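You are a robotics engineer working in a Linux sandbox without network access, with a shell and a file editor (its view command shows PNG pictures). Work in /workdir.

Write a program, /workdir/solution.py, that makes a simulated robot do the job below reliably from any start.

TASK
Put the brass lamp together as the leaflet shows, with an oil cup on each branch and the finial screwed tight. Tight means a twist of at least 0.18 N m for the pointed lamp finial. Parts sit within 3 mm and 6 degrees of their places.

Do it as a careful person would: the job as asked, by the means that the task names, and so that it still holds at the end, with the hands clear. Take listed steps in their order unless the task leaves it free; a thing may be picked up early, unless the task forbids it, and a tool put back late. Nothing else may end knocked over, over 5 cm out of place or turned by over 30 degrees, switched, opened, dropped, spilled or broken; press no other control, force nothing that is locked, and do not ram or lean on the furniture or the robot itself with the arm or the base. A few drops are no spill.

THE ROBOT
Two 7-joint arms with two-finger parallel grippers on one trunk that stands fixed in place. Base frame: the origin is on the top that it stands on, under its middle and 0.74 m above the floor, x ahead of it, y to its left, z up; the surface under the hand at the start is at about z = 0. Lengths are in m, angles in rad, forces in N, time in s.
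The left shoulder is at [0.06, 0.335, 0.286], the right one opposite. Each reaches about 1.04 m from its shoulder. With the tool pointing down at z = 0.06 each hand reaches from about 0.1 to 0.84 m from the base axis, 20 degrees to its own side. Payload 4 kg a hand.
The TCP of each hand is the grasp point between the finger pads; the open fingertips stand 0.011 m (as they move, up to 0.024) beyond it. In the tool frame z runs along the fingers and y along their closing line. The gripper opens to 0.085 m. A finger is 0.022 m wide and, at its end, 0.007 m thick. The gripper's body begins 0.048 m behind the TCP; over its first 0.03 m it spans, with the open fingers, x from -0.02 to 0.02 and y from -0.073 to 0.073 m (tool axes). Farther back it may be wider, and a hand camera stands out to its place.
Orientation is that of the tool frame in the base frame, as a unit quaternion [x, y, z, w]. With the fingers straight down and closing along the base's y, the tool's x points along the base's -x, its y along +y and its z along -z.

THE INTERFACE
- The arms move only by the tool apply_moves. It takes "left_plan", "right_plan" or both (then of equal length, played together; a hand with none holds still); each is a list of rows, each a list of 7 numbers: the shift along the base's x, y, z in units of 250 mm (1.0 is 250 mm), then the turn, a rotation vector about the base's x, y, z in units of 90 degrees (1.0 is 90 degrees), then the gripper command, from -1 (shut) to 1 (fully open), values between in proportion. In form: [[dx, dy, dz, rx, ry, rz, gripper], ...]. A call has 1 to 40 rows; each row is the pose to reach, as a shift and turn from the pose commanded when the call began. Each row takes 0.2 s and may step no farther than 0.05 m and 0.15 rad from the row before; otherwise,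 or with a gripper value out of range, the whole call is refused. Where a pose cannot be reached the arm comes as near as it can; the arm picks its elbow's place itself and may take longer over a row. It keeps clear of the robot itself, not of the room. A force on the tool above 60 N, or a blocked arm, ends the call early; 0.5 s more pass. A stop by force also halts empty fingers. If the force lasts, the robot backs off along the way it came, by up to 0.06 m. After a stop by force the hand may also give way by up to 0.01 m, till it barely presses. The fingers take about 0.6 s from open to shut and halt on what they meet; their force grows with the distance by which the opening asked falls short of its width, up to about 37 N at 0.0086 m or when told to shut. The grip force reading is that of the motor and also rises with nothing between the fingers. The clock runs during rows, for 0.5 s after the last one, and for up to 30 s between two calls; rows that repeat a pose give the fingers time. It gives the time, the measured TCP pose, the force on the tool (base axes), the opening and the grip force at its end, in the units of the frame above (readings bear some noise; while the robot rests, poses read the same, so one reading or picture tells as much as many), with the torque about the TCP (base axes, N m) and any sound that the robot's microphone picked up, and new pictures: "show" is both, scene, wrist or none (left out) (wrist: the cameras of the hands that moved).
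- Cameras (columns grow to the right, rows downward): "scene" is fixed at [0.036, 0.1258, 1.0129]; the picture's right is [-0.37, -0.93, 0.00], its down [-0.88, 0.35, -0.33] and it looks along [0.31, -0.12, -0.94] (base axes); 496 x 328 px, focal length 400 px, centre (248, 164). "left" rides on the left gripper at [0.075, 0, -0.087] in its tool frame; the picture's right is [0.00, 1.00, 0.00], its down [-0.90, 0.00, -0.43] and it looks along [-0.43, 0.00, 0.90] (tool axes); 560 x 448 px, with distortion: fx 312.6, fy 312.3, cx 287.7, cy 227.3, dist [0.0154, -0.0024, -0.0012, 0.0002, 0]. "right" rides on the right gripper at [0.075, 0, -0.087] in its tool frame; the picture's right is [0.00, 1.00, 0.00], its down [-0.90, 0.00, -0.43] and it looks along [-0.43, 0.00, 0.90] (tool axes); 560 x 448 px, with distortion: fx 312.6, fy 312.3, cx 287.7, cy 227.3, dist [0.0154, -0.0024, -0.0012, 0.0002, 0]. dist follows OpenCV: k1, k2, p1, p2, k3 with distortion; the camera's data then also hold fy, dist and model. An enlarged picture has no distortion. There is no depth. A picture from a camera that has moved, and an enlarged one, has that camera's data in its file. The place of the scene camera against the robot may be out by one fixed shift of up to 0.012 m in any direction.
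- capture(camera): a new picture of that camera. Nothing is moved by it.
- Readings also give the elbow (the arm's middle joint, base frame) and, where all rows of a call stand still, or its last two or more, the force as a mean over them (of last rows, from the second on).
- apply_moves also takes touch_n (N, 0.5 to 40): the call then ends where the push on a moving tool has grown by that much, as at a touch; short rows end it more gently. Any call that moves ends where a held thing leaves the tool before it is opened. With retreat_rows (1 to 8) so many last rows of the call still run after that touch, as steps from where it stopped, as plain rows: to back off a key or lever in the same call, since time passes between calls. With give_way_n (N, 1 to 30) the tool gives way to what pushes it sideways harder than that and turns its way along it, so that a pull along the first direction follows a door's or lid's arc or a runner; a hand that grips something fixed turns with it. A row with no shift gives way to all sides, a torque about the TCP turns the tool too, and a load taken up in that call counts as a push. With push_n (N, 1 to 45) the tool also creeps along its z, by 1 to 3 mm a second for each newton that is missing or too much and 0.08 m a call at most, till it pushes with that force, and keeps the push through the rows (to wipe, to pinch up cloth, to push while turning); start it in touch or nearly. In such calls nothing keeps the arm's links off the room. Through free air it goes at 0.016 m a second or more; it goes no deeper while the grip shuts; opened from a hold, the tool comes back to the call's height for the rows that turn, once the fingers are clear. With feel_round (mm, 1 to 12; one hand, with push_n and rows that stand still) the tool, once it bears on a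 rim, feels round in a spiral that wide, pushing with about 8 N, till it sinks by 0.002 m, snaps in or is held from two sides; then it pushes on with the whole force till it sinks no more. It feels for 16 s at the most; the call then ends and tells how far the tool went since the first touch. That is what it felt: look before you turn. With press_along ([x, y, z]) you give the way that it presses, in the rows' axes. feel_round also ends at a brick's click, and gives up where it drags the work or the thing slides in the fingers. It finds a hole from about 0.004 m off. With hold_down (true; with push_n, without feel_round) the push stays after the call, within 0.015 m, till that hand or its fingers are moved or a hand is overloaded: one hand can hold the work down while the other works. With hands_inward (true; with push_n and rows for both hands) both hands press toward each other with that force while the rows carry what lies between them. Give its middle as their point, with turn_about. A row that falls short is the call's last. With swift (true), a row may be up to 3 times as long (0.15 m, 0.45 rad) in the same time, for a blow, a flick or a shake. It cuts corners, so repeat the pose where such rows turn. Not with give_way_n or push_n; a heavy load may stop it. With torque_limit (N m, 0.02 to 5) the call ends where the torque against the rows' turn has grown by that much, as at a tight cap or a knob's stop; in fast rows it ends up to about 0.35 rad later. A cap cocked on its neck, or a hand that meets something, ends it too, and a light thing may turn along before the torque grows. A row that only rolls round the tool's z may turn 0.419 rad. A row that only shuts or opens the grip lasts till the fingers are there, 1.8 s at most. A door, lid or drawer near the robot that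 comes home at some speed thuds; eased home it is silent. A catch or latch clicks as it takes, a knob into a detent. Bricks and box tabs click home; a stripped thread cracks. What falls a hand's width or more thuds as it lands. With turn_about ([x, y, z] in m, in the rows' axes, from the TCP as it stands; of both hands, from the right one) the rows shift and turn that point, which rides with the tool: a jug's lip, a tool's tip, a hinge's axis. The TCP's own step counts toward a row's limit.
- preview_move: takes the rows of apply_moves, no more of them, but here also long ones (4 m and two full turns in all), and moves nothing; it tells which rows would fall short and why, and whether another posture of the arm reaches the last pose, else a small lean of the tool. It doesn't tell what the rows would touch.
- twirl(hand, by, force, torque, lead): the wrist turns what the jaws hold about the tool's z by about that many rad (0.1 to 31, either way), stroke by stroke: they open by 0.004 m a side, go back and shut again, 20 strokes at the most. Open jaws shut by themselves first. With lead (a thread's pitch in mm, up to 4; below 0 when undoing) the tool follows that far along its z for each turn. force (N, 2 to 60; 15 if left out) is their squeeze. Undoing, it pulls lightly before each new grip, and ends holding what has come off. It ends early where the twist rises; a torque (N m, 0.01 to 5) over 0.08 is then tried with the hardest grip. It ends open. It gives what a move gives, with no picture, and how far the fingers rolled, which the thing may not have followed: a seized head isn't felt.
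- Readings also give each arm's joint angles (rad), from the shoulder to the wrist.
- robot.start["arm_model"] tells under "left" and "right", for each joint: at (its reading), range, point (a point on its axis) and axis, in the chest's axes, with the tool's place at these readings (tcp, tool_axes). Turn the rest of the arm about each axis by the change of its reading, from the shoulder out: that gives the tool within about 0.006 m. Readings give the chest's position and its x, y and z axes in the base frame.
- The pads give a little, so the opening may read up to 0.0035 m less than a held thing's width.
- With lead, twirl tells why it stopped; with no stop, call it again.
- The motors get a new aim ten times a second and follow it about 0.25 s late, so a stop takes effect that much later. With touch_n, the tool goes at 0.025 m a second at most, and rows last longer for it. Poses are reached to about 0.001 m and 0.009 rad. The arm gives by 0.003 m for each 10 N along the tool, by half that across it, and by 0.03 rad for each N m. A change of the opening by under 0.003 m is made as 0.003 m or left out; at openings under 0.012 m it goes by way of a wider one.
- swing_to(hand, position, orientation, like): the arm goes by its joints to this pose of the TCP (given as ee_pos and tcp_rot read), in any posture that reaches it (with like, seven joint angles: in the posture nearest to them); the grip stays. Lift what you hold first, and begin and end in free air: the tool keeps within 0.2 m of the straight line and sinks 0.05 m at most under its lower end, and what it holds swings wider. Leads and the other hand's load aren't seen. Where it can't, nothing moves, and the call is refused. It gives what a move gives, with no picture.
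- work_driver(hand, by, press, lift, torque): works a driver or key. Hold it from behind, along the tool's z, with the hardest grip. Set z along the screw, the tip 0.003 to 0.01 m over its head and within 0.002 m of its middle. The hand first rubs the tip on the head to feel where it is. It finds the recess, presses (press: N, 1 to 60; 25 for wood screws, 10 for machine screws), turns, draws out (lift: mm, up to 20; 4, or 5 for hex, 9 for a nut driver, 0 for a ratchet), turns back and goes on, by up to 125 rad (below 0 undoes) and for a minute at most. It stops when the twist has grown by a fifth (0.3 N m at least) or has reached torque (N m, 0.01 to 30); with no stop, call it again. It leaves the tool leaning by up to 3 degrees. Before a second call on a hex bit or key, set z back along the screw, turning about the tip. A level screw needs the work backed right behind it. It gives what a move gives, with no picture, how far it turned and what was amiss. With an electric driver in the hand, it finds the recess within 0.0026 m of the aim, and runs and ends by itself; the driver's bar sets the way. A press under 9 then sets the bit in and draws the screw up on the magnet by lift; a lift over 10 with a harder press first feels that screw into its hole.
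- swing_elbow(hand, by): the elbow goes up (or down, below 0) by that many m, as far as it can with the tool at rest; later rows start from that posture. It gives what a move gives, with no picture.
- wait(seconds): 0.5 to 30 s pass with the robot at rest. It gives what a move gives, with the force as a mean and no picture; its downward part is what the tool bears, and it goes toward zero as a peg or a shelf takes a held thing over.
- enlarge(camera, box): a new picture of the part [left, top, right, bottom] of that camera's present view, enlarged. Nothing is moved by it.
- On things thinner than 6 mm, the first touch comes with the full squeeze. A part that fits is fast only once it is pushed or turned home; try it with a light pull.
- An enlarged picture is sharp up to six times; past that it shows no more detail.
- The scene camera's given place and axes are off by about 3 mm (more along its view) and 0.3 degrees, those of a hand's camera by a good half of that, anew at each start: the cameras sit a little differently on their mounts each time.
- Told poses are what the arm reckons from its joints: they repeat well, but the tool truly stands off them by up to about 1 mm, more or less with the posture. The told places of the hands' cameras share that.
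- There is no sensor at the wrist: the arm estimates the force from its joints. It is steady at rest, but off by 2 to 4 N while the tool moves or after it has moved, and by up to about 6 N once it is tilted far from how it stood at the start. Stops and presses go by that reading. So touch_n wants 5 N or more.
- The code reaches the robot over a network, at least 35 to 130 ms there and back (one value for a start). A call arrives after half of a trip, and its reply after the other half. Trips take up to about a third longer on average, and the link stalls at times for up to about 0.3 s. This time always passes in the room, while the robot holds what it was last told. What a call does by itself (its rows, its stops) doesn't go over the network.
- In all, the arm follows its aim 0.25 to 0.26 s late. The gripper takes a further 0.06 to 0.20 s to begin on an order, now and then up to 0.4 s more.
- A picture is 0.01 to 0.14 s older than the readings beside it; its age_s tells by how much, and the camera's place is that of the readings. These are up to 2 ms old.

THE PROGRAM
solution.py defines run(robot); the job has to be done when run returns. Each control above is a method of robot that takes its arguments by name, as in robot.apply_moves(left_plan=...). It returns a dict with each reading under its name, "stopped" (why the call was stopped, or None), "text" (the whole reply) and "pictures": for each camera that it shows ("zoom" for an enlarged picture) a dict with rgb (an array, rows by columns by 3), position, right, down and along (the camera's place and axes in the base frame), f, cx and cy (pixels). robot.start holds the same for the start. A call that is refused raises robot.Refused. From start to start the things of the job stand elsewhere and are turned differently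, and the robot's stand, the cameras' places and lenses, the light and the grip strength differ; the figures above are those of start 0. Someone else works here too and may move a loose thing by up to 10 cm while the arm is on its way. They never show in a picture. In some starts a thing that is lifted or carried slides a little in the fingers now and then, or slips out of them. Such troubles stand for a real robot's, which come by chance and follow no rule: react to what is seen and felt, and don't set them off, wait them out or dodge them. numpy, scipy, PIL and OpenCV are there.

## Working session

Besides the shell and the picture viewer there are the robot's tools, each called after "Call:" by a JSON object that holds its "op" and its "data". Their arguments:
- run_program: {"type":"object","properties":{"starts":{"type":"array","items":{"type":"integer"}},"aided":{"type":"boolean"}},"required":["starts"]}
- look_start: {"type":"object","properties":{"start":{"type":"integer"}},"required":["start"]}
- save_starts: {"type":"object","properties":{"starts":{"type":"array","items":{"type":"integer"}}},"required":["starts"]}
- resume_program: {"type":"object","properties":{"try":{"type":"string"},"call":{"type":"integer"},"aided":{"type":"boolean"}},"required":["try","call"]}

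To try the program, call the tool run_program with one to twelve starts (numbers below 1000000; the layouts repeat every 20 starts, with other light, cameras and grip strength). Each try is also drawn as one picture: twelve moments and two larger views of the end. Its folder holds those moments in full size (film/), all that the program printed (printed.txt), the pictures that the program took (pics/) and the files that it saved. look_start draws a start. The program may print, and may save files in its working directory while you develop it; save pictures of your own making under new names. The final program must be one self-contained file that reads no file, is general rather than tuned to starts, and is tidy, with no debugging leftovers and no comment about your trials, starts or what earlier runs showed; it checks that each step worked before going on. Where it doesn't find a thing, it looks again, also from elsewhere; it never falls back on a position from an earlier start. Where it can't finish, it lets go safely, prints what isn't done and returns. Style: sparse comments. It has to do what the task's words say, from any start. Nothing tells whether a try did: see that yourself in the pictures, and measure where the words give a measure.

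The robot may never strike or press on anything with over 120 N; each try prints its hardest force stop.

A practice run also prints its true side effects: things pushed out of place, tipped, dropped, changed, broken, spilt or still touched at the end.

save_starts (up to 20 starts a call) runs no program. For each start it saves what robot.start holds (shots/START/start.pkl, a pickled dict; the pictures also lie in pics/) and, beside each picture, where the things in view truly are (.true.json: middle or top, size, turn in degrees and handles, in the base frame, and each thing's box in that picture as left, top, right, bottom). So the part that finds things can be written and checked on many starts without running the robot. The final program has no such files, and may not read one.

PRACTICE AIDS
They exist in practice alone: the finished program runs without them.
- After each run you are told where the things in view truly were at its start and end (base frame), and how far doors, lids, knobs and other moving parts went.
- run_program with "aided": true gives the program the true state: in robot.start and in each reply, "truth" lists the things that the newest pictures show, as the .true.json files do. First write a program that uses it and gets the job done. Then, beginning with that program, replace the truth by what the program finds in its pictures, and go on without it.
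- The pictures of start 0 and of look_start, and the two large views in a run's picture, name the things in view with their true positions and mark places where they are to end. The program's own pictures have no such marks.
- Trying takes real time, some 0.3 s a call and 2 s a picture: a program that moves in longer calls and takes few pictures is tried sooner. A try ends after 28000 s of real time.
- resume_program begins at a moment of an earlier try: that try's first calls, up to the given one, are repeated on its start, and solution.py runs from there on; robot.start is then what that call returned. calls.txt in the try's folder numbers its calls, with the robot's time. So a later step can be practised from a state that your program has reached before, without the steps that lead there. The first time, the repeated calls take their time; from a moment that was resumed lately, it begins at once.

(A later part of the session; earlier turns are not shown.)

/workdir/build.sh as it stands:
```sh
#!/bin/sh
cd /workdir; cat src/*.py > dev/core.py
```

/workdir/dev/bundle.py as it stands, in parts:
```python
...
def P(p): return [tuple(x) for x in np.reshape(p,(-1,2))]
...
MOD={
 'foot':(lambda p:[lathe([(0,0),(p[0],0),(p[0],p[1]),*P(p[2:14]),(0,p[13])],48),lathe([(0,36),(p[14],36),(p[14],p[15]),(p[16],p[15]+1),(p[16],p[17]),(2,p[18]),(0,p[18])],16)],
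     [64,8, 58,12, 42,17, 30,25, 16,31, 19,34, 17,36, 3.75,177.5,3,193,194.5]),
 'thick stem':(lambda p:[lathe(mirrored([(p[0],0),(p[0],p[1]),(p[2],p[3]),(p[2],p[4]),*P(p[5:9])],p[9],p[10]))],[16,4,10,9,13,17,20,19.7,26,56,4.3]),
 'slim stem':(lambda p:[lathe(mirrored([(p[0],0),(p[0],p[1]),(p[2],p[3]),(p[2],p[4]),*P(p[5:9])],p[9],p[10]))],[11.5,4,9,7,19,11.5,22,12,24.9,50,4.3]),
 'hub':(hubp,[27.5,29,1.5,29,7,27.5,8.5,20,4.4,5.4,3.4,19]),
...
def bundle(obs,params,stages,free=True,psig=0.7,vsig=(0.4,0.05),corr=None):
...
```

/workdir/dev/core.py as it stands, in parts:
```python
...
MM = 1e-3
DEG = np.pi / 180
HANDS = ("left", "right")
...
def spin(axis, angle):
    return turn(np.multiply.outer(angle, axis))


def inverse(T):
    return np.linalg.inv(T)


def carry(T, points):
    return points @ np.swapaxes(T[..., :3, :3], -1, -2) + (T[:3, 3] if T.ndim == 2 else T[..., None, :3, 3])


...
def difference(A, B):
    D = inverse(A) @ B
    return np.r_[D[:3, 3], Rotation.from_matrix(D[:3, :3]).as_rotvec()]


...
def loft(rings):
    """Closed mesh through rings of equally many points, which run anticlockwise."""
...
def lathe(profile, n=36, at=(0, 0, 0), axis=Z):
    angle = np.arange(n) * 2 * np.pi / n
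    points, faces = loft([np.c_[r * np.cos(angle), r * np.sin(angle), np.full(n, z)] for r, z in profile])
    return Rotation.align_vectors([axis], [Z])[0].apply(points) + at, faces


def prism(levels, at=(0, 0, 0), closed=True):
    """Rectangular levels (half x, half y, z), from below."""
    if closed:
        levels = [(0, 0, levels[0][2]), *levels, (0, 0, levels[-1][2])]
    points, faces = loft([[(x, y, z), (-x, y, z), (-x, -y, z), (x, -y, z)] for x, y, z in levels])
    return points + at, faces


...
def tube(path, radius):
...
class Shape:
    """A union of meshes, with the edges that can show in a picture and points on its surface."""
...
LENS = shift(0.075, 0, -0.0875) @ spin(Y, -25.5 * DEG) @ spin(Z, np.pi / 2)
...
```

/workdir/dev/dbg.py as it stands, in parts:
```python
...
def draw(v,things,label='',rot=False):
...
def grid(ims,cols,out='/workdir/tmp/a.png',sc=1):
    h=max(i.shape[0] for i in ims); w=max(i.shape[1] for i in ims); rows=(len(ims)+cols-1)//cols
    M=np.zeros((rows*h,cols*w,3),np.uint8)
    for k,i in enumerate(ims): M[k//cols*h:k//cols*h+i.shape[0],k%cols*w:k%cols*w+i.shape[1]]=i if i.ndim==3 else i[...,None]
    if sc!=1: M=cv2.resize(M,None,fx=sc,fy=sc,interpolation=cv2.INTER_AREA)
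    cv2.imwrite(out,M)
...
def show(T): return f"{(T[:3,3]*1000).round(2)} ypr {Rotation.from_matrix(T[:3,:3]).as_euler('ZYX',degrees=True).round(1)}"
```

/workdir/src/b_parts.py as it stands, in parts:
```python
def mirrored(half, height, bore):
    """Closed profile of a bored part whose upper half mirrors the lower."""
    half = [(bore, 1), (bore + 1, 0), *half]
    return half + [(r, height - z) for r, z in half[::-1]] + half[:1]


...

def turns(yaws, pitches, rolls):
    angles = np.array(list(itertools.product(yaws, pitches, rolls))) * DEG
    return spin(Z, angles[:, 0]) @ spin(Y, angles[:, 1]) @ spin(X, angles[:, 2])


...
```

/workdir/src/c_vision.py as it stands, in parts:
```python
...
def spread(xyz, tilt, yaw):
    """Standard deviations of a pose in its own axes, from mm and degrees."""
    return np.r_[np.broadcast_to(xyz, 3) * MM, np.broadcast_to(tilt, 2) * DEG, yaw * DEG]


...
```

```bash
cd /workdir; cat dev/dbg.py dev/bundle.py solution.py tmp/mo.py; ls runs runs/008_start1 tmp; cat shots/0/pics/000_scene.true.json | head -c 5000
```

```text
import sys; sys.path.insert(0,'/workdir/dev')
import pickle, numpy as np, cv2
from core import *
np.set_printoptions(precision=3,suppress=True,linewidth=160)
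def draw(v,things,label='',rot=False):
    im=v.rgb[:,:,::-1].copy()
    for t in things:
        shape,pose=t[:2]
        l,n,c=v.outline(shape,pose,t[2] if len(t)>2 else (),500)
        for p,k in zip(v.project(carry(pose,l))[0],c):
            im[int(round(p[1])),int(round(p[0]))]=(0,0,255) if k else (255,0,255)
            cv2.circle(im,(int(p[0]*16),int(p[1]*16)),10,(0,0,255) if k else (255,0,255),-1,cv2.LINE_AA,4)
    if rot: im=cv2.rotate(im,cv2.ROTATE_180)
    cv2.putText(im,label,(4,16),0,0.5,(0,255,0),1)
    return im
def grid(ims,cols,out='/workdir/tmp/a.png',sc=1):
    h=max(i.shape[0] for i in ims); w=max(i.shape[1] for i in ims); rows=(len(ims)+cols-1)//cols
    M=np.zeros((rows*h,cols*w,3),np.uint8)
    for k,i in enumerate(ims): M[k//cols*h:k//cols*h+i.shape[0],k%cols*w:k%cols*w+i.shape[1]]=i if i.ndim==3 else i[...,None]
    if sc!=1: M=cv2.resize(M,None,fx=sc,fy=sc,interpolation=cv2.INTER_AREA)
    cv2.imwrite(out,M)
def LV(n,hand='left'): return View(pickle.load(open(n+'.pkl','rb'))[0],hand,np.eye(4),[])
def show(T): return f"{(T[:3,3]*1000).round(2)} ypr {Rotation.from_matrix(T[:3,:3]).as_euler('ZYX',degrees=True).round(1)}"
from dbg import *
import core
def P(p): return [tuple(x) for x in np.reshape(p,(-1,2))]
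def hubp(p):
    pieces=[lathe(mirrored([(p[0],0),(p[1],p[2]),(p[3],p[4]),(p[5],p[6])],p[7],p[8]),40)]
    for k in range(5):
        pts,f=prism([(p[9],p[10],14),(p[9],p[10],p[7]+.05),(p[9]+.05,p[10]+.05,p[7]+.05)],(p[11],0,0),False)
        pieces.append((carry(spin(Z,k*72*DEG),pts),f[:,::-1]))
    return pieces
def brp(p):
    return [prism([(p[0],p[1],p[2]),(p[3],p[4],p[5]),(p[3],p[4],0)]),
      prism([(p[6]-.6,p[7]-.6,0),(p[6],p[7],.6),(p[6],p[7],p[8]-.6),(p[6]-.6,p[7]-.6,p[8])],(p[9],0,0)),
      *tube(P(p[10:24]),p[24]), lathe([(0,p[26]),*P(p[25:31]),(0,p[30])],20,(p[31],0,0)),
      lathe([(0,p[33]),(p[32],p[33]),(p[34],p[35]),(p[34],p[36]),(p[37],p[36]),(p[37],p[38]),(p[39],p[40]),(0,p[40])],24,(p[41],0,0))]
MOD={
 'foot':(lambda p:[lathe([(0,0),(p[0],0),(p[0],p[1]),*P(p[2:14]),(0,p[13])],48),lathe([(0,36),(p[14],36),(p[14],p[15]),(p[16],p[15]+1),(p[16],p[17]),(2,p[18]),(0,p[18])],16)],
     [64,8, 58,12, 42,17, 30,25, 16,31, 19,34, 17,36, 3.75,177.5,3,193,194.5]),
 'thick stem':(lambda p:[lathe(mirrored([(p[0],0),(p[0],p[1]),(p[2],p[3]),(p[2],p[4]),*P(p[5:9])],p[9],p[10]))],[16,4,10,9,13,17,20,19.7,26,56,4.3]),
 'slim stem':(lambda p:[lathe(mirrored([(p[0],0),(p[0],p[1]),(p[2],p[3]),(p[2],p[4]),*P(p[5:9])],p[9],p[10]))],[11.5,4,9,7,19,11.5,22,12,24.9,50,4.3]),
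 'hub':(hubp,[27.5,29,1.5,29,7,27.5,8.5,20,4.4,5.4,3.4,19]),
 'branch':(brp,[4,2,-19.5,5,3,-17.5,9.5,4.5,13.5,5,13,7.5,24,15,35,12.5,44,-4,56,-9.7,65.5,-4,66,3,4.4,5,7.5,6.7,14.5,4.8,21.5,30,5,4,12,8,11,3,17.5,1.6,20.5,66]),
 'cup':(lambda p:[lathe([(0,9),(p[0],9),(p[0],p[1]),(p[2],0),(p[3],0),(p[3],p[4]),(p[5],p[6]),(p[5],p[7]),*P(p[8:12]),(p[12],p[14]),(p[13],p[14]),*P(p[15:17]),(13,15),(0,12)],32)],[3.4,1,4.6,11.3,2,7.4,5,9,15,13,19.5,19,20.5,19,28,17.5,20]),
 'bowl':(lambda p:[lathe([(p[0],1),(p[0]+1,0),(p[1],0),*P(p[2:6]),(p[6],p[8]),(p[7],p[8]),(26,12),(20,6),(10,5),(p[9],p[10]),(p[11],p[12]),(p[0],p[12]),(p[0],1)],40)],[4.4,14,22,4,28,11,29.5,28,20,10,15,9,16]),
 'finial':(lambda p:[lathe([(0,10),(3,10),(3,1),(4,0),(p[0],0),*P(p[1:17]),(0,p[16])],24)],[10.3,10.3,4,7.5,7,8.5,14,13.8,19,14.7,25,14,31,2.5,47.5,1,54]),
}
def raw(pieces): return np.vstack([p for p,f in pieces])*MM
def bundle(obs,params,stages,free=True,psig=0.7,vsig=(0.4,0.05),corr=None):
    # obs: list of [name,pose,views,sigma,(around)]; view.key names its camera
    keys=sorted({v.key for o in obs for v in o[2]}); corr=corr or {k:np.eye(4) for k in keys}
    p0={n:np.array(p,float) for n,p in params.items()}; params={n:p.copy() for n,p in p0.items()}
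    nv={id(v):np.eye(4) for o in obs for v in o[2]}
    g0=[o[1] for o in obs]
    for kind,reach in stages:
        reach*=MM; idx={}; sig=[]; st=[]
        def add(k,s,x): idx[k]=slice(len(sig),len(sig)+len(s)); sig.extend(s); st.extend(x)
        for k in keys: add(k,spread(1.5,0.25,0.25),difference(np.eye(4),corr[k]))
        for i,o in enumerate(obs): add(i,o[3],difference(g0[i],o[1]))
        for k in nv: add(('v',k),spread(vsig[0],vsig[1],vsig[1]),difference(np.eye(4),nv[k]))
        sh={};dv={}
        for n,p in params.items():
            add(n,np.full(len(p),psig if free else 1e-4),p-p0[n]); f=MOD[n][0]; sh[n]=Shape(*f(p)); b=raw(f(p))
            j=cKDTree(b).query(sh[n].points)[1]
            dv[n]=np.stack([(raw(f(p+0.01*e))-b)[j]/0.01 for e in np.eye(len(p))],-1)
        blocks=[]
        for i,o in enumerate(obs):
            n=o[0]; S=sh[n]
            for v in o[2]:
                v.camera=v.told@corr[v.key]@nv[id(v)]; ar=o[4] if len(o)>4 else ()
                m=measure(v,S,o[1],kind,reach,ar)
                if not m: continue
                local,_,c=v.outline(S,o[1],ar)
                if kind=='brass': local=local[c]
                A,B=S.points[S.edges.T]; d=B-A
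                t=np.clip(((local[:,None]-A)*d).sum(2)/(d*d).sum(1),0,1); e=np.linalg.norm(A+t[...,None]*d-local[:,None],axis=2).argmin(1); t=t[np.arange(len(e)),e][:,None,None]
                Jp=np.einsum('nd,ndp->np',m[2][:,:3],dv[n][S.edges[e,0]]*(1-t)+dv[n][S.edges[e,1]]*t)
                cols=np.r_[idx[v.key],idx[i],idx['v',id(v)],idx[n]]
                blocks.append((m[0],m[1],np.c_[m[3],m[2],m[3],Jp],cols,n))
        sig=np.array(sig); st=np.array(st); step=np.zeros(len(sig))
        for w in reach*np.array([.6,.5,.4,.3,.25,.2,.2]):
            H=np.diag(sig**-2.); g=-st/sig**2
            for off,sure,J,cols,n in blocks:
                like=sure*np.exp(-.5*((off-(J@step[cols])[:,None])/w)**2); like/=like.sum(1,keepdims=True)+.15
                H[np.ix_(cols,cols)]+=0.1/w**2*J.T@(J*like.sum(1)[:,None]); g[cols]+=0.1/w**2*J.T@(like*off).sum(1)
            s=1/np.sqrt(np.diag(H)); step=s*np.linalg.solve(H*s*s[:,None],g*s)
        for k in keys: corr[k]=nudged(corr[k],step[idx[k]])
        for i,o in enumerate(obs): o[1]=nudged(o[1],step[idx[i]])
        for k in nv: nv[k]=nudged(nv[k],step[idx['v',k]])
        for n in params: params[n]+=step[idx[n]]
    for o in obs:
        for v in o[2]: v.camera=v.told@corr[v.key]@nv[id(v)]
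    sd=s*np.sqrt(np.diag(np.linalg.inv(H*s*s[:,None])))
    return params,corr,nv,{n:sd[idx[n]] for n in params}
import sys,time; sys.path.insert(0,'/workdir/dev')
from dbg import *
def run(link):
    sys.stdout=open('log.txt','w',buffering=1)
    r=Robot(link); data=[]
    def keep(name,v):
        v.tool=r.tool(v.hand); v.gap=r.gap(v.hand); v.hiding=[]; v.cache={}; data.append((name,v))
    def at(x,y): return viewpoint(np.array([x,y,0]),0,-10*DEG,0.43,10*DEG)
    for h in HANDS: r.go(h,moved(r.tool(h),[0,0,0.34-r.tool(h)[2,3]]))
    r.go('right',at(0.36,-0.45))
    for h,s in (('left',1),('right',-1)):
        ys=(0.12,0.40) if h=='left' else (-0.45,-0.15)
        for k,(x,y) in enumerate([(0.37,ys[0]),(0.26,ys[0]),(0.15,ys[0]),(0.15,ys[1]),(0.26,ys[1]),(0.37,ys[1])]):
            try: r.go(h,at(x,y),rest=1)
            except Setback as e: print(e,x,y)
            print(h,r.joints(h))
            v=r.enlarge(h,[0,0,560,448]); m=v.brass()>0.5; 
            lab,n=ndimage.label(ndimage.binary_closing(m,iterations=2))
            for i,sl in enumerate(ndimage.find_objects(lab)):
                a=(lab[sl]==i+1).sum()
                if a<60: continue
                c=np.array([sl[1].start+sl[1].stop,sl[0].start+sl[0].stop])/2; d=v.ray(c); p=v.camera[:3,3]+d*(0.018-v.camera[2,3])/d[2]
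                if d[2]<-0.85 and p[0]<0.5 and k in(1,2,3,4) and a<3000:
                    keep('zoom',r.look(h,p+0.045*np.r_[np.eye(3),-np.eye(3)],0.005))
            keep('full',v)
            if k in (0,4):
                for sg in (1,-1): keep('finger',r.look(h,carry(r.tool(h),np.array([[11,sg*42,11],[-11,sg*42,11],[11,sg*49,-22],[-11,sg*42,-15]])*MM),0.003))
    pickle.dump(data,open('data.pkl','wb'))
import sys,cv2,numpy as np
# usage: mo.py out cols scale rot files...
out,cols,sc,rot=sys.argv[1],int(sys.argv[2]),float(sys.argv[3]),int(sys.argv[4])
ims=[]
for f in sys.argv[5:]:
    im=cv2.imread(f)
    if rot: im=cv2.rotate(im,cv2.ROTATE_180)
    im=cv2.resize(im,None,fx=sc,fy=sc,interpolation=cv2.INTER_AREA if sc<1 else cv2.INTER_CUBIC)
    cv2.putText(im,f.split('/')[-1][:-4],(4,16),0,0.5,(0,255,0),1)
    ims.append(im)
h=max(i.shape[0] for i in ims); w=max(i.shape[1] for i in ims)
rows=(len(ims)+cols-1)//cols
M=np.zeros((rows*h,cols*w,3),np.uint8)
for k,i in enumerate(ims):
    M[k//cols*h:k//cols*h+i.shape[0],k%cols*w:k%cols*w+i.shape[1]]=i
cv2.imwrite(out,M)
runs:
002_start1
003_start0
004_start0
005_start0
006_start0
007_start0
008_start1
008_start10
008_start13
008_start19
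008_start2
008_start6

runs/008_start1:
calls.txt
data.pkl
film
film.png
log.txt
pics
printed.txt
solution.py

tmp:
a.png
b.png
d7.pkl
k.py
m0.png
m1.png
m2.png
m3.png
m4.png
mo.py
mont.py
params.pkl
rect.py
stat.py
t.py
{"time_s": 0.0, "things": [{"name": "lamp foot", "centre": [0.292, 0.084, 0.097], "size": [0.128, 0.128, 0.194], "yaw": 23.0, "tilt": 0, "foot_top_z": [0.0, 0.195], "box": [200, 175, 250, 224]}, {"name": "thick lamp stem", "centre": [0.234, -0.11, 0.032], "size": [0.04, 0.04, 0.056], "yaw": 169.0, "tilt": 0, "foot_top_z": [0.004, 0.06], "box": [296, 181, 312, 199]}, {"name": "five-slot lamp hub", "centre": [0.146, -0.201, 0.01], "size": [0.058, 0.058, 0.02], "yaw": 13.0, "tilt": 0, "foot_top_z": [0.0, 0.02], "box": [338, 199, 362, 222]}, {"name": "slim lamp stem", "centre": [0.346, -0.261, 0.029], "size": [0.023, 0.023, 0.05], "yaw": 150.0, "tilt": 0, "foot_top_z": [0.004, 0.054], "box": [332, 125, 345, 141]}, {"name": "wide oil bowl", "centre": [0.248, -0.312, 0.014], "size": [0.059, 0.059, 0.02], "yaw": -90.0, "tilt": 0, "foot_top_z": [0.004, 0.024], "box": [360, 148, 383, 170]}, {"name": "lamp branch", "centre": [0.258, 0.422, 0.021], "size": [0.083, 0.024, 0.042], "yaw": 177.0, "tilt": 7, "foot_top_z": [-0.005, 0.047], "box": [91, 243, 105, 278]}, {"name": "small oil cup", "centre": [0.354, -0.179, 0.018], "size": [0.041, 0.041, 0.028], "yaw": 85.0, "tilt": 0, "foot_top_z": [0.004, 0.032], "box": [301, 133, 317, 148]}, {"name": "lamp branch", "centre": [0.404, 0.369, 0.026], "size": [0.083, 0.024, 0.042], "yaw": 6.0, "tilt": 1, "foot_top_z": [0.004, 0.048], "box": [93, 182, 112, 213]}, {"name": "small oil cup", "centre": [0.283, -0.196, 0.018], "size": [0.041, 0.041, 0.028], "yaw": 101.0, "tilt": 0, "foot_top_z": [0.004, 0.032], "box": [318, 154, 334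, 170]}, {"name": "lamp branch", "centre": [0.293, 0.329, 0.013], "size": [0.083, 0.024, 0.042], "yaw": 76.0, "tilt": 90, "foot_top_z": [-0.003, 0.029], "box": [115, 223, 149, 243]}, {"name": "small oil cup", "centre": [0.333, -0.332, 0.018], "size": [0.041, 0.041, 0.028], "yaw": -90.0, "tilt": 0, "foot_top_z": [0.004, 0.032], "box": [356, 121, 372, 136]}, {"name": "lamp branch", "centre": [0.208, 0.293, 0.019], "size": [0.083, 0.024, 0.042], "yaw": 8.0, "tilt": 3, "foot_top_z": [-0.004, 0.043], "box": [145, 244, 166, 277]}, {"name": "small oil cup", "centre": [0.391, -0.059, 0.014], "size": [0.041, 0.041, 0.028], "yaw": 98.0, "tilt": 0, "foot_top_z": [0.0, 0.028], "box": [254, 137, 270, 152]}, {"name": "lamp branch", "centre": [0.409, 0.269, 0.014], "size": [0.083, 0.024, 0.042], "yaw": 143.0, "tilt": 67, "foot_top_z": [-0.008, 0.036], "box": [134, 167, 151, 199]}, {"name": "small oil cup", "centre": [0.418, -0.302, 0.018], "size": [0.041, 0.041, 0.028], "yaw": -90.0, "tilt": 0, "foot_top_z": [0.004, 0.032], "box": [332, 98, 348, 113]}, {"name": "pointed lamp finial", "centre": [0.441, -0.215, 0.019], "size": [0.029, 0.029, 0.054], "yaw": -106.0, "tilt": 81, "foot_top_z": [0.0, 0.038], "box": [298, 105, 318, 116]}]}
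```

View /workdir/start0/pics/000_scene.png

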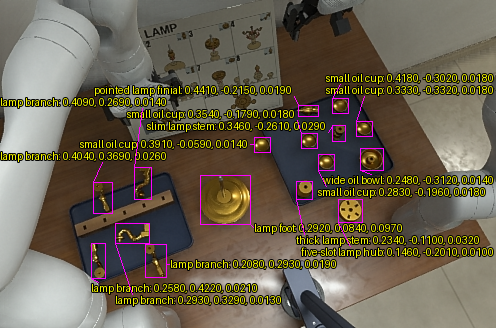

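```bash
cd /workdir; ls runs/008_start1/pics | head -80; cat runs/008_start1/log.txt; ls pics; python -c "
import pickle
p=pickle.load(open('tmp/params.pkl','rb'))
import numpy as np; np.set_printoptions(precision=2,suppress=True,linewidth=200)
print(p)
"
```

```text
000_left.json
000_left.png
000_right.json
000_right.png
000_scene.json
000_scene.png
005_zoom.json
005_zoom.png
006_zoom.json
006_zoom.png
007_zoom.json
007_zoom.png
010_zoom.json
010_zoom.png
011_zoom.json
011_zoom.png
012_zoom.json
012_zoom.png
013_zoom.json
013_zoom.png
014_zoom.json
014_zoom.png
015_zoom.json
015_zoom.png
016_zoom.json
016_zoom.png
017_zoom.json
017_zoom.png
019_zoom.json
019_zoom.png
020_zoom.json
020_zoom.png
021_zoom.json
021_zoom.png
022_zoom.json
022_zoom.png
023_zoom.json
023_zoom.png
026_zoom.json
026_zoom.png
027_zoom.json
027_zoom.png
028_zoom.json
028_zoom.png
029_zoom.json
029_zoom.png
030_zoom.json
030_zoom.png
031_zoom.json
031_zoom.png
033_zoom.json
033_zoom.png
034_zoom.json
034_zoom.png
035_zoom.json
035_zoom.png
036_zoom.json
036_zoom.png
037_zoom.json
037_zoom.png
038_zoom.json
038_zoom.png
039_zoom.json
039_zoom.png
040_zoom.json
040_zoom.png
041_zoom.json
041_zoom.png
042_zoom.json
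042_zoom.png
044_zoom.json
044_zoom.png
047_zoom.json
047_zoom.png
048_zoom.json
048_zoom.png
049_zoom.json
049_zoom.png
051_zoom.json
051_zoom.png
left [ 0.41   0.391 -0.07   1.306 -0.058  1.599  2.663]
left [ 0.476  0.171 -0.136  1.611 -0.075  1.508  2.538]
left [ 0.56  -0.03  -0.236  1.826 -0.129  1.466  2.372]
left [ 0.721 -0.367  0.71   2.007  0.222  1.597  3.065]
left [ 1.51  -0.258  1.478  1.792  0.251  1.555  3.049]
left [ 2.133 -0.574  1.768  1.484  0.504  1.703  2.789]
right [ 0.471  0.471  1.194  1.456 -0.321  1.635 -2.436]
right [ 0.826  0.134  1.361  1.752 -0.038  1.511 -2.594]
right [ 0.686 -0.367  0.857  1.97   0.291  1.597 -3.049]
right [-1.159 -0.618 -1.072  1.852 -0.503  1.787 -2.979]
right [-1.644 -0.634 -1.384  1.634 -0.579  1.799 -2.875]
right [-2.047 -0.731 -1.623  1.332 -0.693  1.881 -2.857]
{'foot': array([ 63.83,   7.85,  58.  ,  12.  ,  42.  ,  17.  ,  30.  ,  25.  ,  15.61,  31.2 ,  17.54,  34.9 ,  18.01,  35.96,   3.95, 177.13,   2.97, 192.7 , 194.17]), 'thick stem': array([15.96,  3.98,  9.89,  8.99, 13.03, 17.05, 19.17, 19.76, 25.84, 55.85,  3.95]), 'slim stem': array([11.95,  3.97,  8.95,  7.08, 18.86, 12.22, 22.65, 12.43, 24.86, 49.81,  3.95]), 'hub': array([26.91, 28.89,  3.  , 28.19,  6.41, 27.53,  8.5 , 19.97,  4.53,  5.25,  3.31, 18.74]), 'branch': array([  3.8 ,   1.88, -19.62,   5.12,   2.97, -17.37,   9.49,   4.74,  13.19,   4.79,  12.84,   7.79,  23.57,  15.5 ,  36.56,  11.77,  44.74,  -4.  ,  56.48,  -9.17,  64.78,  -3.93,  66.12,   3.02,
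         4.64,   4.96,   7.99,   7.95,  14.49,   4.99,  21.  ,  30.07,   5.58,   4.29,  11.95,   8.44,  11.45,   2.93,  18.26,   1.62,  20.88,  65.78]), 'cup': array([ 3.4 ,  1.  ,  4.6 , 11.17,  1.93,  7.4 ,  5.  ,  9.  , 15.  , 13.  , 19.41, 18.5 , 20.4 , 18.82, 28.35, 17.48, 20.  ]), 'bowl': array([ 4.52, 14.  , 22.49,  3.63, 26.35, 11.38, 28.56, 28.58, 20.31,  9.51, 14.98,  9.06, 18.34]), 'finial': array([10.29, 10.53,  2.96,  7.74,  6.01,  8.86, 13.45, 13.75, 18.62, 14.63, 25.16, 13.8 , 30.49,  2.54, 47.7 ,  0.91, 53.74])}
```

```bash
cd /workdir; cat > tmp/t.py <<'E'
import sys; sys.path.insert(0,'/workdir/dev')
from dbg import *
truth,data=pickle.load(open('runs/007_start0/data.pkl','rb'))
print([(k,v.hand) for k,v in data])
ims=[]
for k,v in data:
    if any(s in k[0] for s in ('bowl','cup','finial')):
        im=v.rgb[:,:,::-1].copy(); im=cv2.rotate(im,cv2.ROTATE_180); cv2.putText(im,str(k),(4,16),0,0.5,(0,255,0),1); ims.append(im)
print(len(ims),ims[0].shape)
grid(ims[:16],4,sc=0.7)
E
python tmp/t.py
```

```text
[(('foot', 0), 'left'), (('foot', 0), 'left'), (('foot', 0), 'left'), (('foot', 0), 'left'), (('foot', 0), 'left'), (('foot', 0), 'left'), (('foot', 0), 'left'), (('foot', 0), 'left'), (('foot', 0), 'left'), (('foot', 0), 'left'), (('foot', 0), 'left'), (('foot', 0), 'left'), (('lamp branch', 0), 'left'), (('lamp branch', 0), 'left'), (('lamp branch', 1), 'left'), (('lamp branch', 1), 'left'), (('lamp branch', 2), 'left'), (('lamp branch', 2), 'left'), (('lamp branch', 3), 'left'), (('lamp branch', 3), 'left'), (('lamp branch', 4), 'left'), (('lamp branch', 4), 'left'), (('lamp branch', 4), 'left'), (('foot', 0), 'right'), (('foot', 0), 'right'), (('foot', 0), 'right'), (('foot', 0), 'right'), (('foot', 0), 'right'), (('foot', 0), 'right'), (('foot',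 0), 'right'), (('foot', 0), 'right'), (('foot', 0), 'right'), (('foot', 0), 'right'), (('thick lamp stem', 0), 'right'), (('thick lamp stem', 0), 'right'), (('thick lamp stem', 0), 'right'), (('thick lamp stem', 0), 'right'), (('five-slot lamp hub', 0), 'right'), (('five-slot lamp hub', 0), 'right'), (('five-slot lamp hub', 0), 'right'), (('slim lamp stem', 0), 'right'), (('slim lamp stem', 0), 'right'), (('slim lamp stem', 0), 'right'), (('wide oil bowl', 0), 'right'), (('wide oil bowl', 0), 'right'), (('wide oil bowl', 0), 'right'), (('small oil cup', 0), 'right'), (('small oil cup', 0), 'right'), (('small oil cup', 0), 'right'), (('pointed lamp finial', 0), 'right'), (('pointed lamp finial', 0), 'right'), (('pointed lamp finial', 0), 'right')]
9 (445, 560, 3)
```

View /workdir/tmp/a.png

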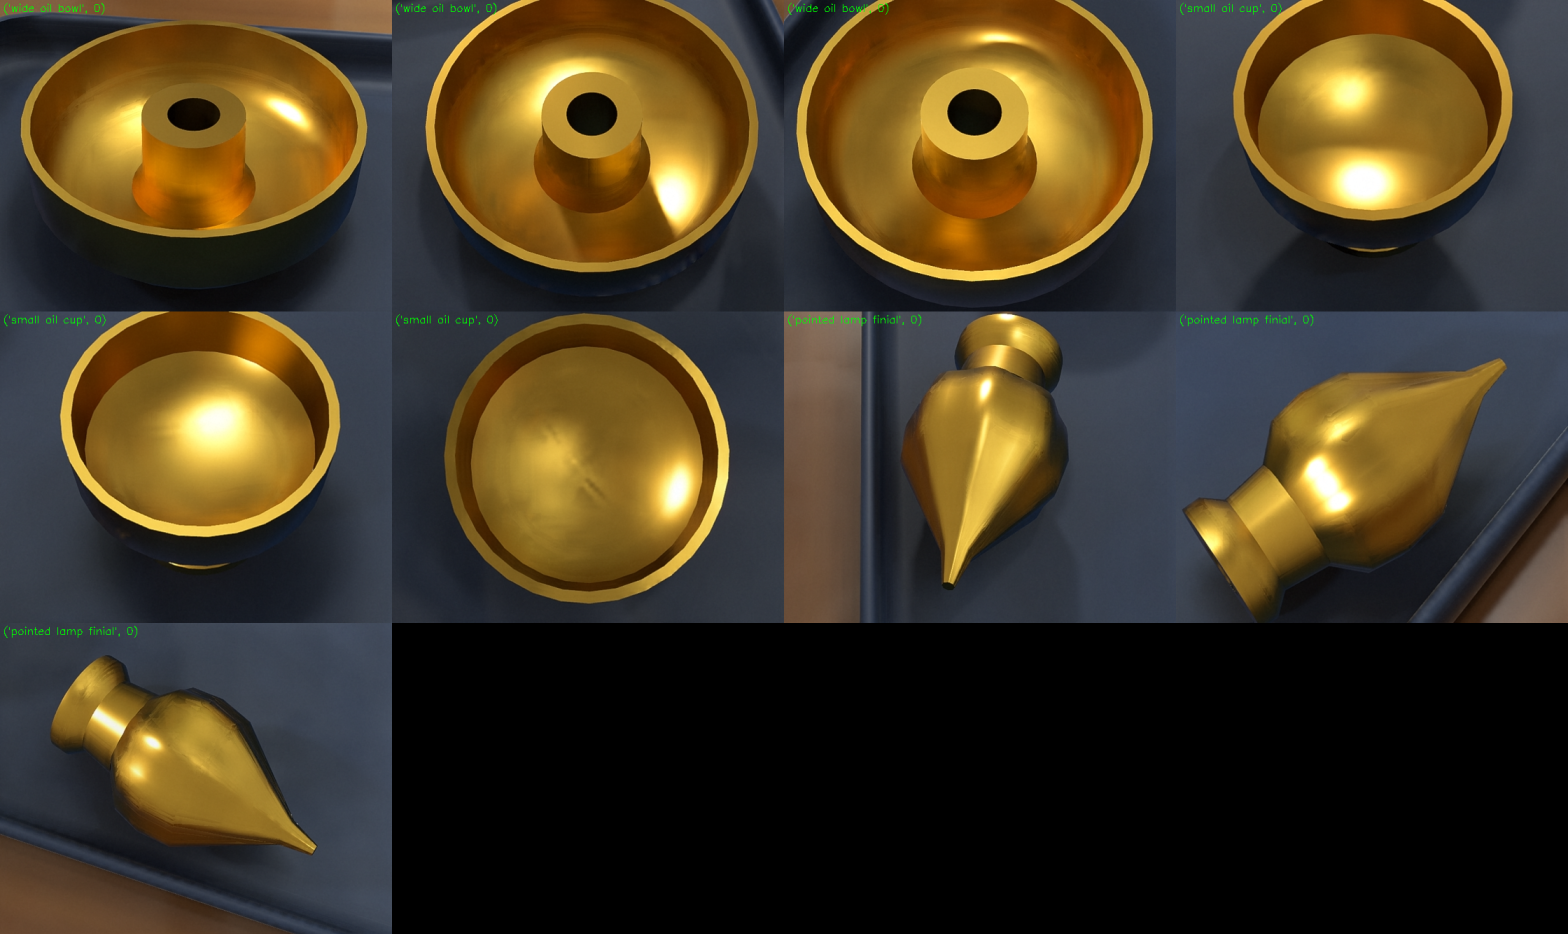

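```bash
cd /workdir; python - <<'E'
import re
s=open('src/b_parts.py').read()
new='''
def mirrored(half, height):
    """Closed profile of a bored part whose upper half mirrors the lower."""
    half = [(4.5, 1), (5.5, 0), *half]
    return half + [(r, height - z) for r, z in half[::-1]] + half[:1]


def hub_pieces():
    pieces = [lathe(mirrored([(27, 0), (29, 3), (29, 6), (27.5, 8.5)], 20), 40)]
    for k in range(5):
        points, faces = prism([(5.3, 3.3, 14), (5.3, 3.3, 20.05), (5.35, 3.35, 20.05)], (SLOT / MM, 0, 0), False)
        pieces.append((carry(spin(Z, k * 72 * DEG), points), faces[:, ::-1]))
    return pieces


SLOT = 18.8 * MM                       # radius of the hub's slots
DISC = np.array([66, 0, 11.5]) * MM    # a branch's cup seat, from the top of its tab
ROD_TOP = 194.5 * MM
TRAY_FLOOR = 4 * MM

SHAPES = {
    "foot": Shape(lathe([(0, 0), (64, 0), (64, 8), (58, 12), (42, 17), (30, 25), (15.6, 31), (18, 34), (18, 36),
                         (0, 36)], 48),
                  lathe([(0, 36), (4, 36), (4, 177.3), (3, 178.3), (3, 193), (2, 194.5), (0, 194.5)], 16), spacing=4),
    "thick stem": Shape(lathe(mirrored([(16, 0), (16, 4), (10, 9), (10, 13), (17, 19.2), (19.8, 26)], 56))),
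    "hub": Shape(*hub_pieces()),
    "branch": Shape(prism([(3.8, 1.9, -19.6), (5, 3, -17.4), (5, 3, 0)]),
                    prism([(8.9, 4.1, 0), (9.5, 4.7, 0.6), (9.5, 4.7, 12.6), (8.9, 4.1, 13.2)], (4.8, 0, 0)),
                    *tube([(12.8, 7.8), (23.6, 15.5), (36.6, 11.8), (44.7, -4), (56.5, -9.2), (64.8, -3.9), (66, 3)],
                          4.6),
                    lathe([(0, 8), (5, 8), (8, 14.5), (5, 21), (0, 21)], 20, (30, 0, 0)),
                    lathe([(0, 4.3), (5.6, 4.3), (12, 8.5), (12, 11.5), (3, 11.5), (3, 18.3), (1.6, 21), (0, 21)], 24,
                          (66, 0, 0)), spacing=2),
    "cup": Shape(lathe([(0, 10), (3.4, 10), (3.4, 1), (4.6, 0), (11.2, 0), (11.2, 2), (7.4, 5), (7.4, 9), (15, 13),
                        (19.4, 18.5), (20.4, 28), (18.6, 28), (17.2, 19), (11, 15), (0, 14)], 32)),
    "slim stem": Shape(lathe(mirrored([(12, 0), (12, 4), (9, 7), (9, 19), (12, 22.5), (12.2, 24.9)], 50))),
    "bowl": Shape(lathe([(4.5, 1), (5.5, 0), (14, 0), (22.5, 3.6), (28, 11), (29.6, 20), (28, 20), (26.5, 12),
                         (21, 6), (11, 4), (9, 8), (9, 20), (4.5, 20), (4.5, 1)], 40)),
    "finial": Shape(lathe([(0, 10), (3, 10), (3, 1), (4, 0), (10.4, 0), (10.4, 3), (7.7, 6), (8.6, 13.4),
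                           (13.7, 18.6), (14.6, 25), (13.8, 30.5), (2.5, 47.7), (0.9, 54), (0, 54)], 24)),
}
'''
i=s.index('def mirrored'); j=s.index('\n\ndef turns')
s=s[:i].rstrip('\n')+'\n'+new+s[j:]
open('src/b_parts.py','w').write(s)
b=open('dev/bundle.py').read()
b=b.replace("from dbg import *\nimport core\n","from dbg import *\nimport core\ndef mirrored(half,height,bore):\n    half=[(bore,1),(bore+1,0),*half]\n    return half+[(r,height-z) for r,z in half[::-1]]+half[:1]\n")
b=re.sub(r" 'cup':.*\n"," 'cup':(lambda p:[lathe([(0,10),(3.4,10),(3.4,1),(4.6,0),(p[0],0),(p[0],2),(7.4,5),(7.4,9),*P(p[1:5]),(p[5],p[7]),(p[6],p[7]),*P(p[8:10]),(11,15),(0,14)],32)],[11.2,15,13,19.4,18.5,20.4,18.6,28,17.2,19]),\n",b)
b=re.sub(r" 'bowl':.*\n"," 'bowl':(lambda p:[lathe([(p[0],1),(p[0]+1,0),(p[1],0),*P(p[2:6]),(p[6],p[8]),(p[7],p[8]),(26.5,12),(21,6),*P(p[9:13]),(p[11],p[13]),(p[0],p[13]),(p[0],1)],40)],[4.5,14,22.5,3.6,28,11,29.6,28,20,11,4,9,8,20]),\n",b)
open('dev/bundle.py','w').write(b)
E
./build.sh; python -c "
import pickle,sys; sys.path.insert(0,'dev')
from dbg import *
d=pickle.load(open('tmp/d7.pkl','rb')); print(type(d),len(d))
for o in d: print(type(o), len(o))
o=d[0] if isinstance(d[0],list) and isinstance(d[0][0],str) else d[0][0]
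print(o[0],show(o[1]),len(o[2]),o[3])
"
```

```text
<class 'list'> 12
<class 'tuple'> 3
<class 'tuple'> 3
<class 'tuple'> 3
<class 'tuple'> 3
<class 'tuple'> 3
<class 'tuple'> 3
<class 'tuple'> 3
<class 'tuple'> 3
<class 'tuple'> 3
<class 'tuple'> 3
<class 'tuple'> 3
<class 'tuple'> 3Traceback (most recent call last):
  File "<string>", line 7, in <module>
    print(o[0],show(o[1]),len(o[2]),o[3])
               ~~~~^^^^^^
  File "/workdir/dev/dbg.py", line 23, in show
    def show(T): return f"{(T[:3,3]*1000).round(2)} ypr {Rotation.from_matrix(T[:3,:3]).as_euler('ZYX',degrees=True).round(1)}"
                            ~^^^^^^
TypeError: string indices must be integers, not 'tuple'
```

```bash
cd /workdir; cat > tmp/t.py <<'E'
import sys; sys.path.insert(0,'/workdir/dev')
from bundle import *
d=pickle.load(open('tmp/d7.pkl','rb'))
obs=[]
for o in d:
    print([type(x).__name__ for x in o], o[0] if isinstance(o[0],str) else '')
    n=[x for x in o if isinstance(x,str)][0]; T=[x for x in o if isinstance(x,np.ndarray)][0]; vs=[x for x in o if isinstance(x,list)][0]
    for v in vs: v.key=v.hand
    if n in('cup','bowl','slim stem','thick stem','hub'): obs.append([n,T,vs,spread([2,2,0.3],0.2,2)])
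params={o[0]:MOD[o[0]][1] for o in obs}
p,corr,nv,sd=bundle(obs,params,[('colour',2.5),('colour',1.5),('colour',1),('colour',.6),('colour',.4)],psig=1.5)
for n in p: print(n,p[n].round(1))
ims=[]
for o in obs:
    if o[0] in('cup','bowl'):
        for v in o[2]: ims.append(draw(v,[(Shape(*MOD[o[0]][0](p[o[0]])),o[1])],o[0],True))
grid(ims,3,sc=0.8)
E
python tmp/t.py
```

```text
['str', 'ndarray', 'list'] foot
['str', 'ndarray', 'list'] branch
['str', 'ndarray', 'list'] branch
['str', 'ndarray', 'list'] branch
['str', 'ndarray', 'list'] branch
['str', 'ndarray', 'list'] branch
['str', 'ndarray', 'list'] thick stem
['str', 'ndarray', 'list'] hub
['str', 'ndarray', 'list'] slim stem
['str', 'ndarray', 'list'] bowl
['str', 'ndarray', 'list'] cup
['str', 'ndarray', 'list'] finial
thick stem [16.3  4.  10.   9.  13.3 17.2 19.2 20.1 26.2 56.8  4. ]
hub [27.5 29.5  3.1 27.8  6.6 27.1  8.3 20.3  4.6  5.4  3.4 19.1]
slim stem [12.2  4.   9.1  7.2 19.2 12.5 23.1 12.7 25.2 50.8  4. ]
bowl [ 4.6 14.  23.5  2.2 26.3 11.8 30.  28.4 19.5 11.2  3.8  9.2  7.6 19.5]
cup [11.  15.  13.  19.8 17.6 20.9 19.2 27.7 17.7 18.6]
```

```bash
cd /workdir; cat > tmp/t.py <<'E'
import sys; sys.path.insert(0,'/workdir/dev')
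from dbg import *
ims=[]
for s in (1,2,6,10,13,19):
    d=pickle.load(open(f'runs/008_start{s}/data.pkl','rb'))
    for h in HANDS:
        D=np.array([difference(LENS,inverse(v.tool)@v.told) for n,v in d if n=='full' and v.hand==h])
        print(s,h,(D.mean(0)*np.r_[1e3,1e3,1e3,57.3,57.3,57.3]).round(2),(D.std(0)*np.r_[1e3,1e3,1e3,57.3,57.3,57.3]).round(2),[round(v.f,1) for n,v in d if n=='full' and v.hand==h][0],[round(v.gap,4) for n,v in d if n=='finger' and v.hand==h])
    f=[v for n,v in d if n=='finger']
    if s in (1,6,13):
      for v in f[:2]+f[6:8]: ims.append(v.rgb[:,:,::-1])
grid(ims,4,sc=0.65)
E
python tmp/t.py
```

```text
1 left [-0.31 -1.17 -0.48  0.02  0.1  -0.08] [0.1  0.17 0.16 0.01 0.03 0.02] 312.9 [0.0853, 0.0853, 0.0853, 0.0853]
1 right [ 0.21  0.24 -0.09  0.01  0.05 -0.04] [0.14 0.16 0.07 0.06 0.04 0.03] 312.9 [0.0853, 0.0853, 0.0853, 0.0853]
2 left [-0.8   0.73  0.04  0.03  0.03 -0.14] [0.11 0.16 0.07 0.04 0.05 0.06] 312.9 [0.0852, 0.0852, 0.0852, 0.0852]
2 right [ 0.13 -0.63 -0.19  0.06  0.07 -0.08] [0.16 0.21 0.13 0.04 0.05 0.04] 312.9 [0.0852, 0.0852, 0.0852, 0.0852]
6 left [-0.77 -0.83 -0.39 -0.02  0.04 -0.04] [0.12 0.18 0.2  0.02 0.03 0.06] 312.9 [0.0853, 0.0853, 0.0853, 0.0853]
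6 right [ 0.29  0.22 -0.08 -0.01  0.07 -0.02] [0.21 0.3  0.25 0.05 0.06 0.05] 312.9 [0.0853, 0.0853, 0.0853, 0.0853]
10 left [-1.05  0.19 -0.19  0.09  0.03  0.  ] [0.14 0.09 0.17 0.04 0.03 0.04] 312.9 [0.0852, 0.0852, 0.0852, 0.0852]
10 right [ 0.32 -0.25 -0.23  0.1   0.05  0.02] [0.2  0.15 0.12 0.06 0.05 0.03] 312.9 [0.0852, 0.0852, 0.0852, 0.0852]
13 left [ 1.3   0.19 -0.15  0.07 -0.03 -0.04] [0.24 0.15 0.11 0.03 0.07 0.04] 312.9 [0.0852, 0.0852, 0.0852, 0.0852]
13 right [-0.46  0.01 -0.07  0.07 -0.04  0.  ] [0.14 0.22 0.12 0.06 0.05 0.03] 312.9 [0.0852, 0.0852, 0.0852, 0.0852]
19 left [ 0.64  0.93 -0.06  0.05  0.05 -0.01] [0.13 0.19 0.16 0.04 0.05 0.04] 312.9 [0.0852, 0.0852, 0.0852, 0.0852]
19 right [-0.42 -0.2  -0.12  0.06  0.03 -0.01] [0.17 0.15 0.32 0.02 0.04 0.04] 312.9 [0.0852, 0.0852, 0.0852, 0.0852]
```

View /workdir/tmp/a.png

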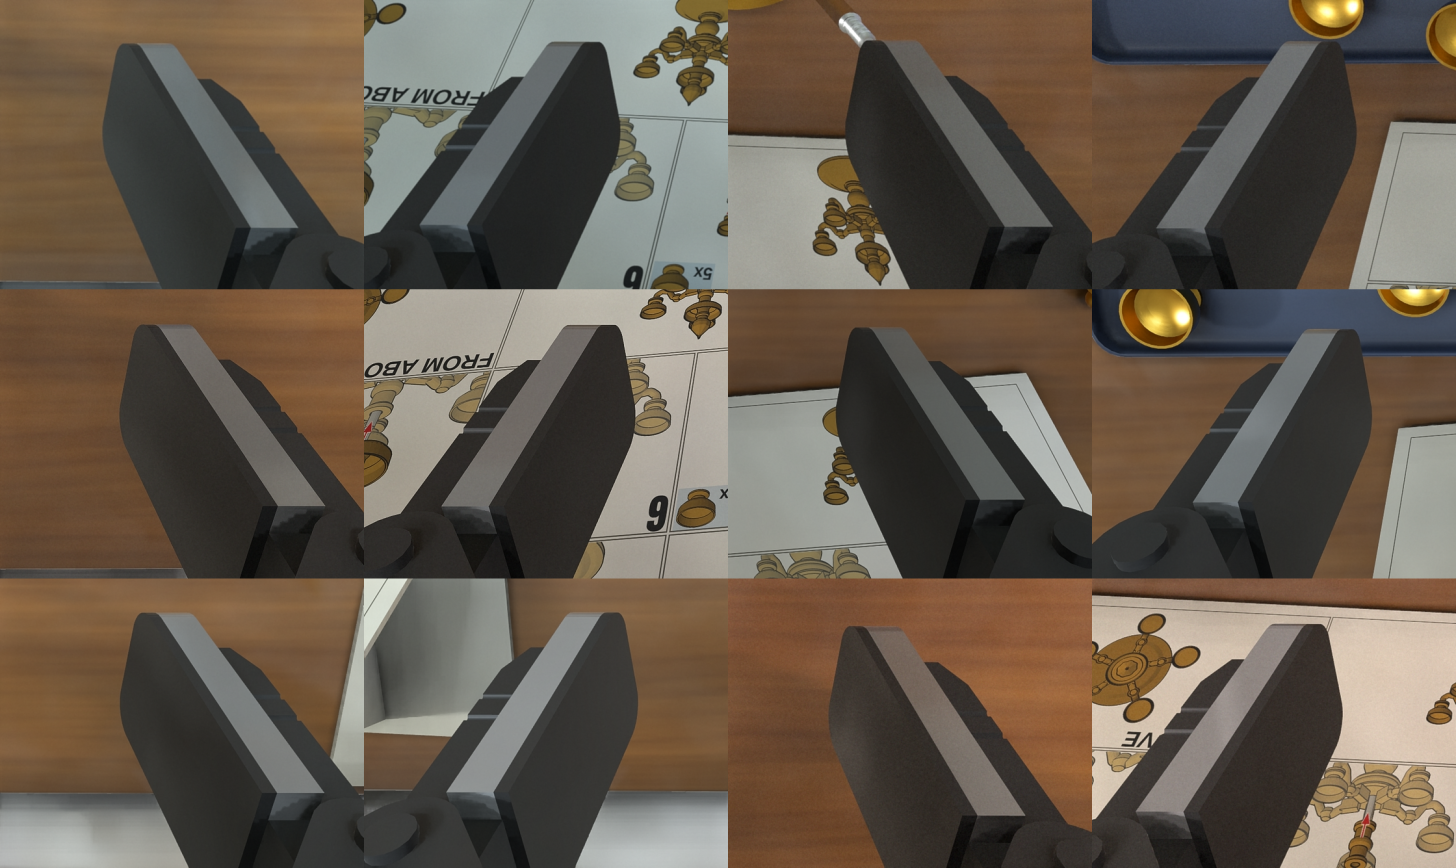

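```bash
cd /workdir; cat > tmp/fing.py <<'E'
import sys; sys.path.insert(0,'/workdir/dev')
from bundle import *
def pad(p,side):
    g,t1,t2,w,z0,tip,R=p
    a=np.radians([0,22.5,45,67.5,90])
    ring=[(w,z0),*zip(w-R+R*np.cos(a),tip-R+R*np.sin(a))]
    ring=np.array(ring+[(-x,z) for x,z in ring[::-1]])
    out=[]
    for y0,y1 in ((g,g+t1),(g+t1,g+t2)):
        ys=sorted((side*y0,side*y1))[::-1]
        out.append(loft([np.c_[ring[:,0]*k,np.full(len(ring),y),ring[:,1]*k] for k,y in ((0,ys[0]),(1,ys[0]),(1,ys[1]),(0,ys[1]))]))
    return out
MOD['pad']=(lambda p:pad(p,1)+pad(p,-1),[42.6,1.3,6.5,11,-26.5,11,5])
if __name__=='__main__':
  obs=[]
  for s in (1,2,6,10,13,19):
    d=pickle.load(open(f'runs/008_start{s}/data.pkl','rb'))
    for n,v in d:
        if n=='finger':
            assert np.linalg.norm(difference(LENS,inverse(v.tool)@v.told)[3:])<0.01
            v.told=LENS.copy(); v.key=(s,v.hand); obs.append(['pad',np.eye(4),[v],spread(.01,.005,.005)])
  st=[('colour',x) for x in (4,3,2,1.2,.8,.5,.3,.2)]
  p,corr,nv,sd=bundle(obs,{'pad':MOD['pad'][1]},st[:3],free=False,vsig=(.01,.005))
  p,corr,nv,sd=bundle(obs,p,st[3:],psig=1,vsig=(.01,.005),corr=corr)
  print(p,sd)
  for k,c in corr.items(): print(k,(difference(np.eye(4),c)*np.r_[1e3,1e3,1e3,57.3,57.3,57.3]).round(2))
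  pickle.dump((p,corr),open('tmp/fing.pkl','wb'))
  S=Shape(*MOD['pad'][0](p['pad']))
  grid([draw(o[2][0],[(S,np.eye(4))]) for o in obs[::9][:6]],3,sc=0.9)
E
python tmp/fing.py
```

```text
{'pad': array([ 43.127,   0.001,   4.922,  12.241, -28.04 ,  12.012,   9.465])} {'pad': array([0.211, 0.003, 0.024, 0.06 , 0.413, 0.53 , 0.051])}
(1, 'left') [ 0.67 -0.38  1.27  0.02 -0.02 -0.17]
(1, 'right') [-0.85  0.14  2.78  0.04 -0.09  0.14]
(2, 'left') [-1.48 -0.74  2.37 -0.03 -0.14  0.13]
(2, 'right') [ 0.2   1.59 -4.15  0.09  0.08  0.12]
(6, 'left') [-1.51  0.83  1.71  0.06 -0.14  0.07]
(6, 'right') [-1.37 -0.24 -2.99  0.15 -0.07  0.22]
(10, 'left') [-0.62  0.49  2.69 -0.03 -0.03  0.14]
(10, 'right') [ 0.21  1.93 -3.22 -0.02 -0.12 -0.08]
(13, 'left') [-1.63  0.86  1.21  0.01 -0.2   0.03]
(13, 'right') [ 1.35 -1.11  2.32 -0.14 -0.07 -0.22]
(19, 'left') [-0.14 -0.41  0.08  0.1  -0.1  -0.04]
(19, 'right') [ 0.53  0.05 -1.25  0.11  0.09  0.08]
```

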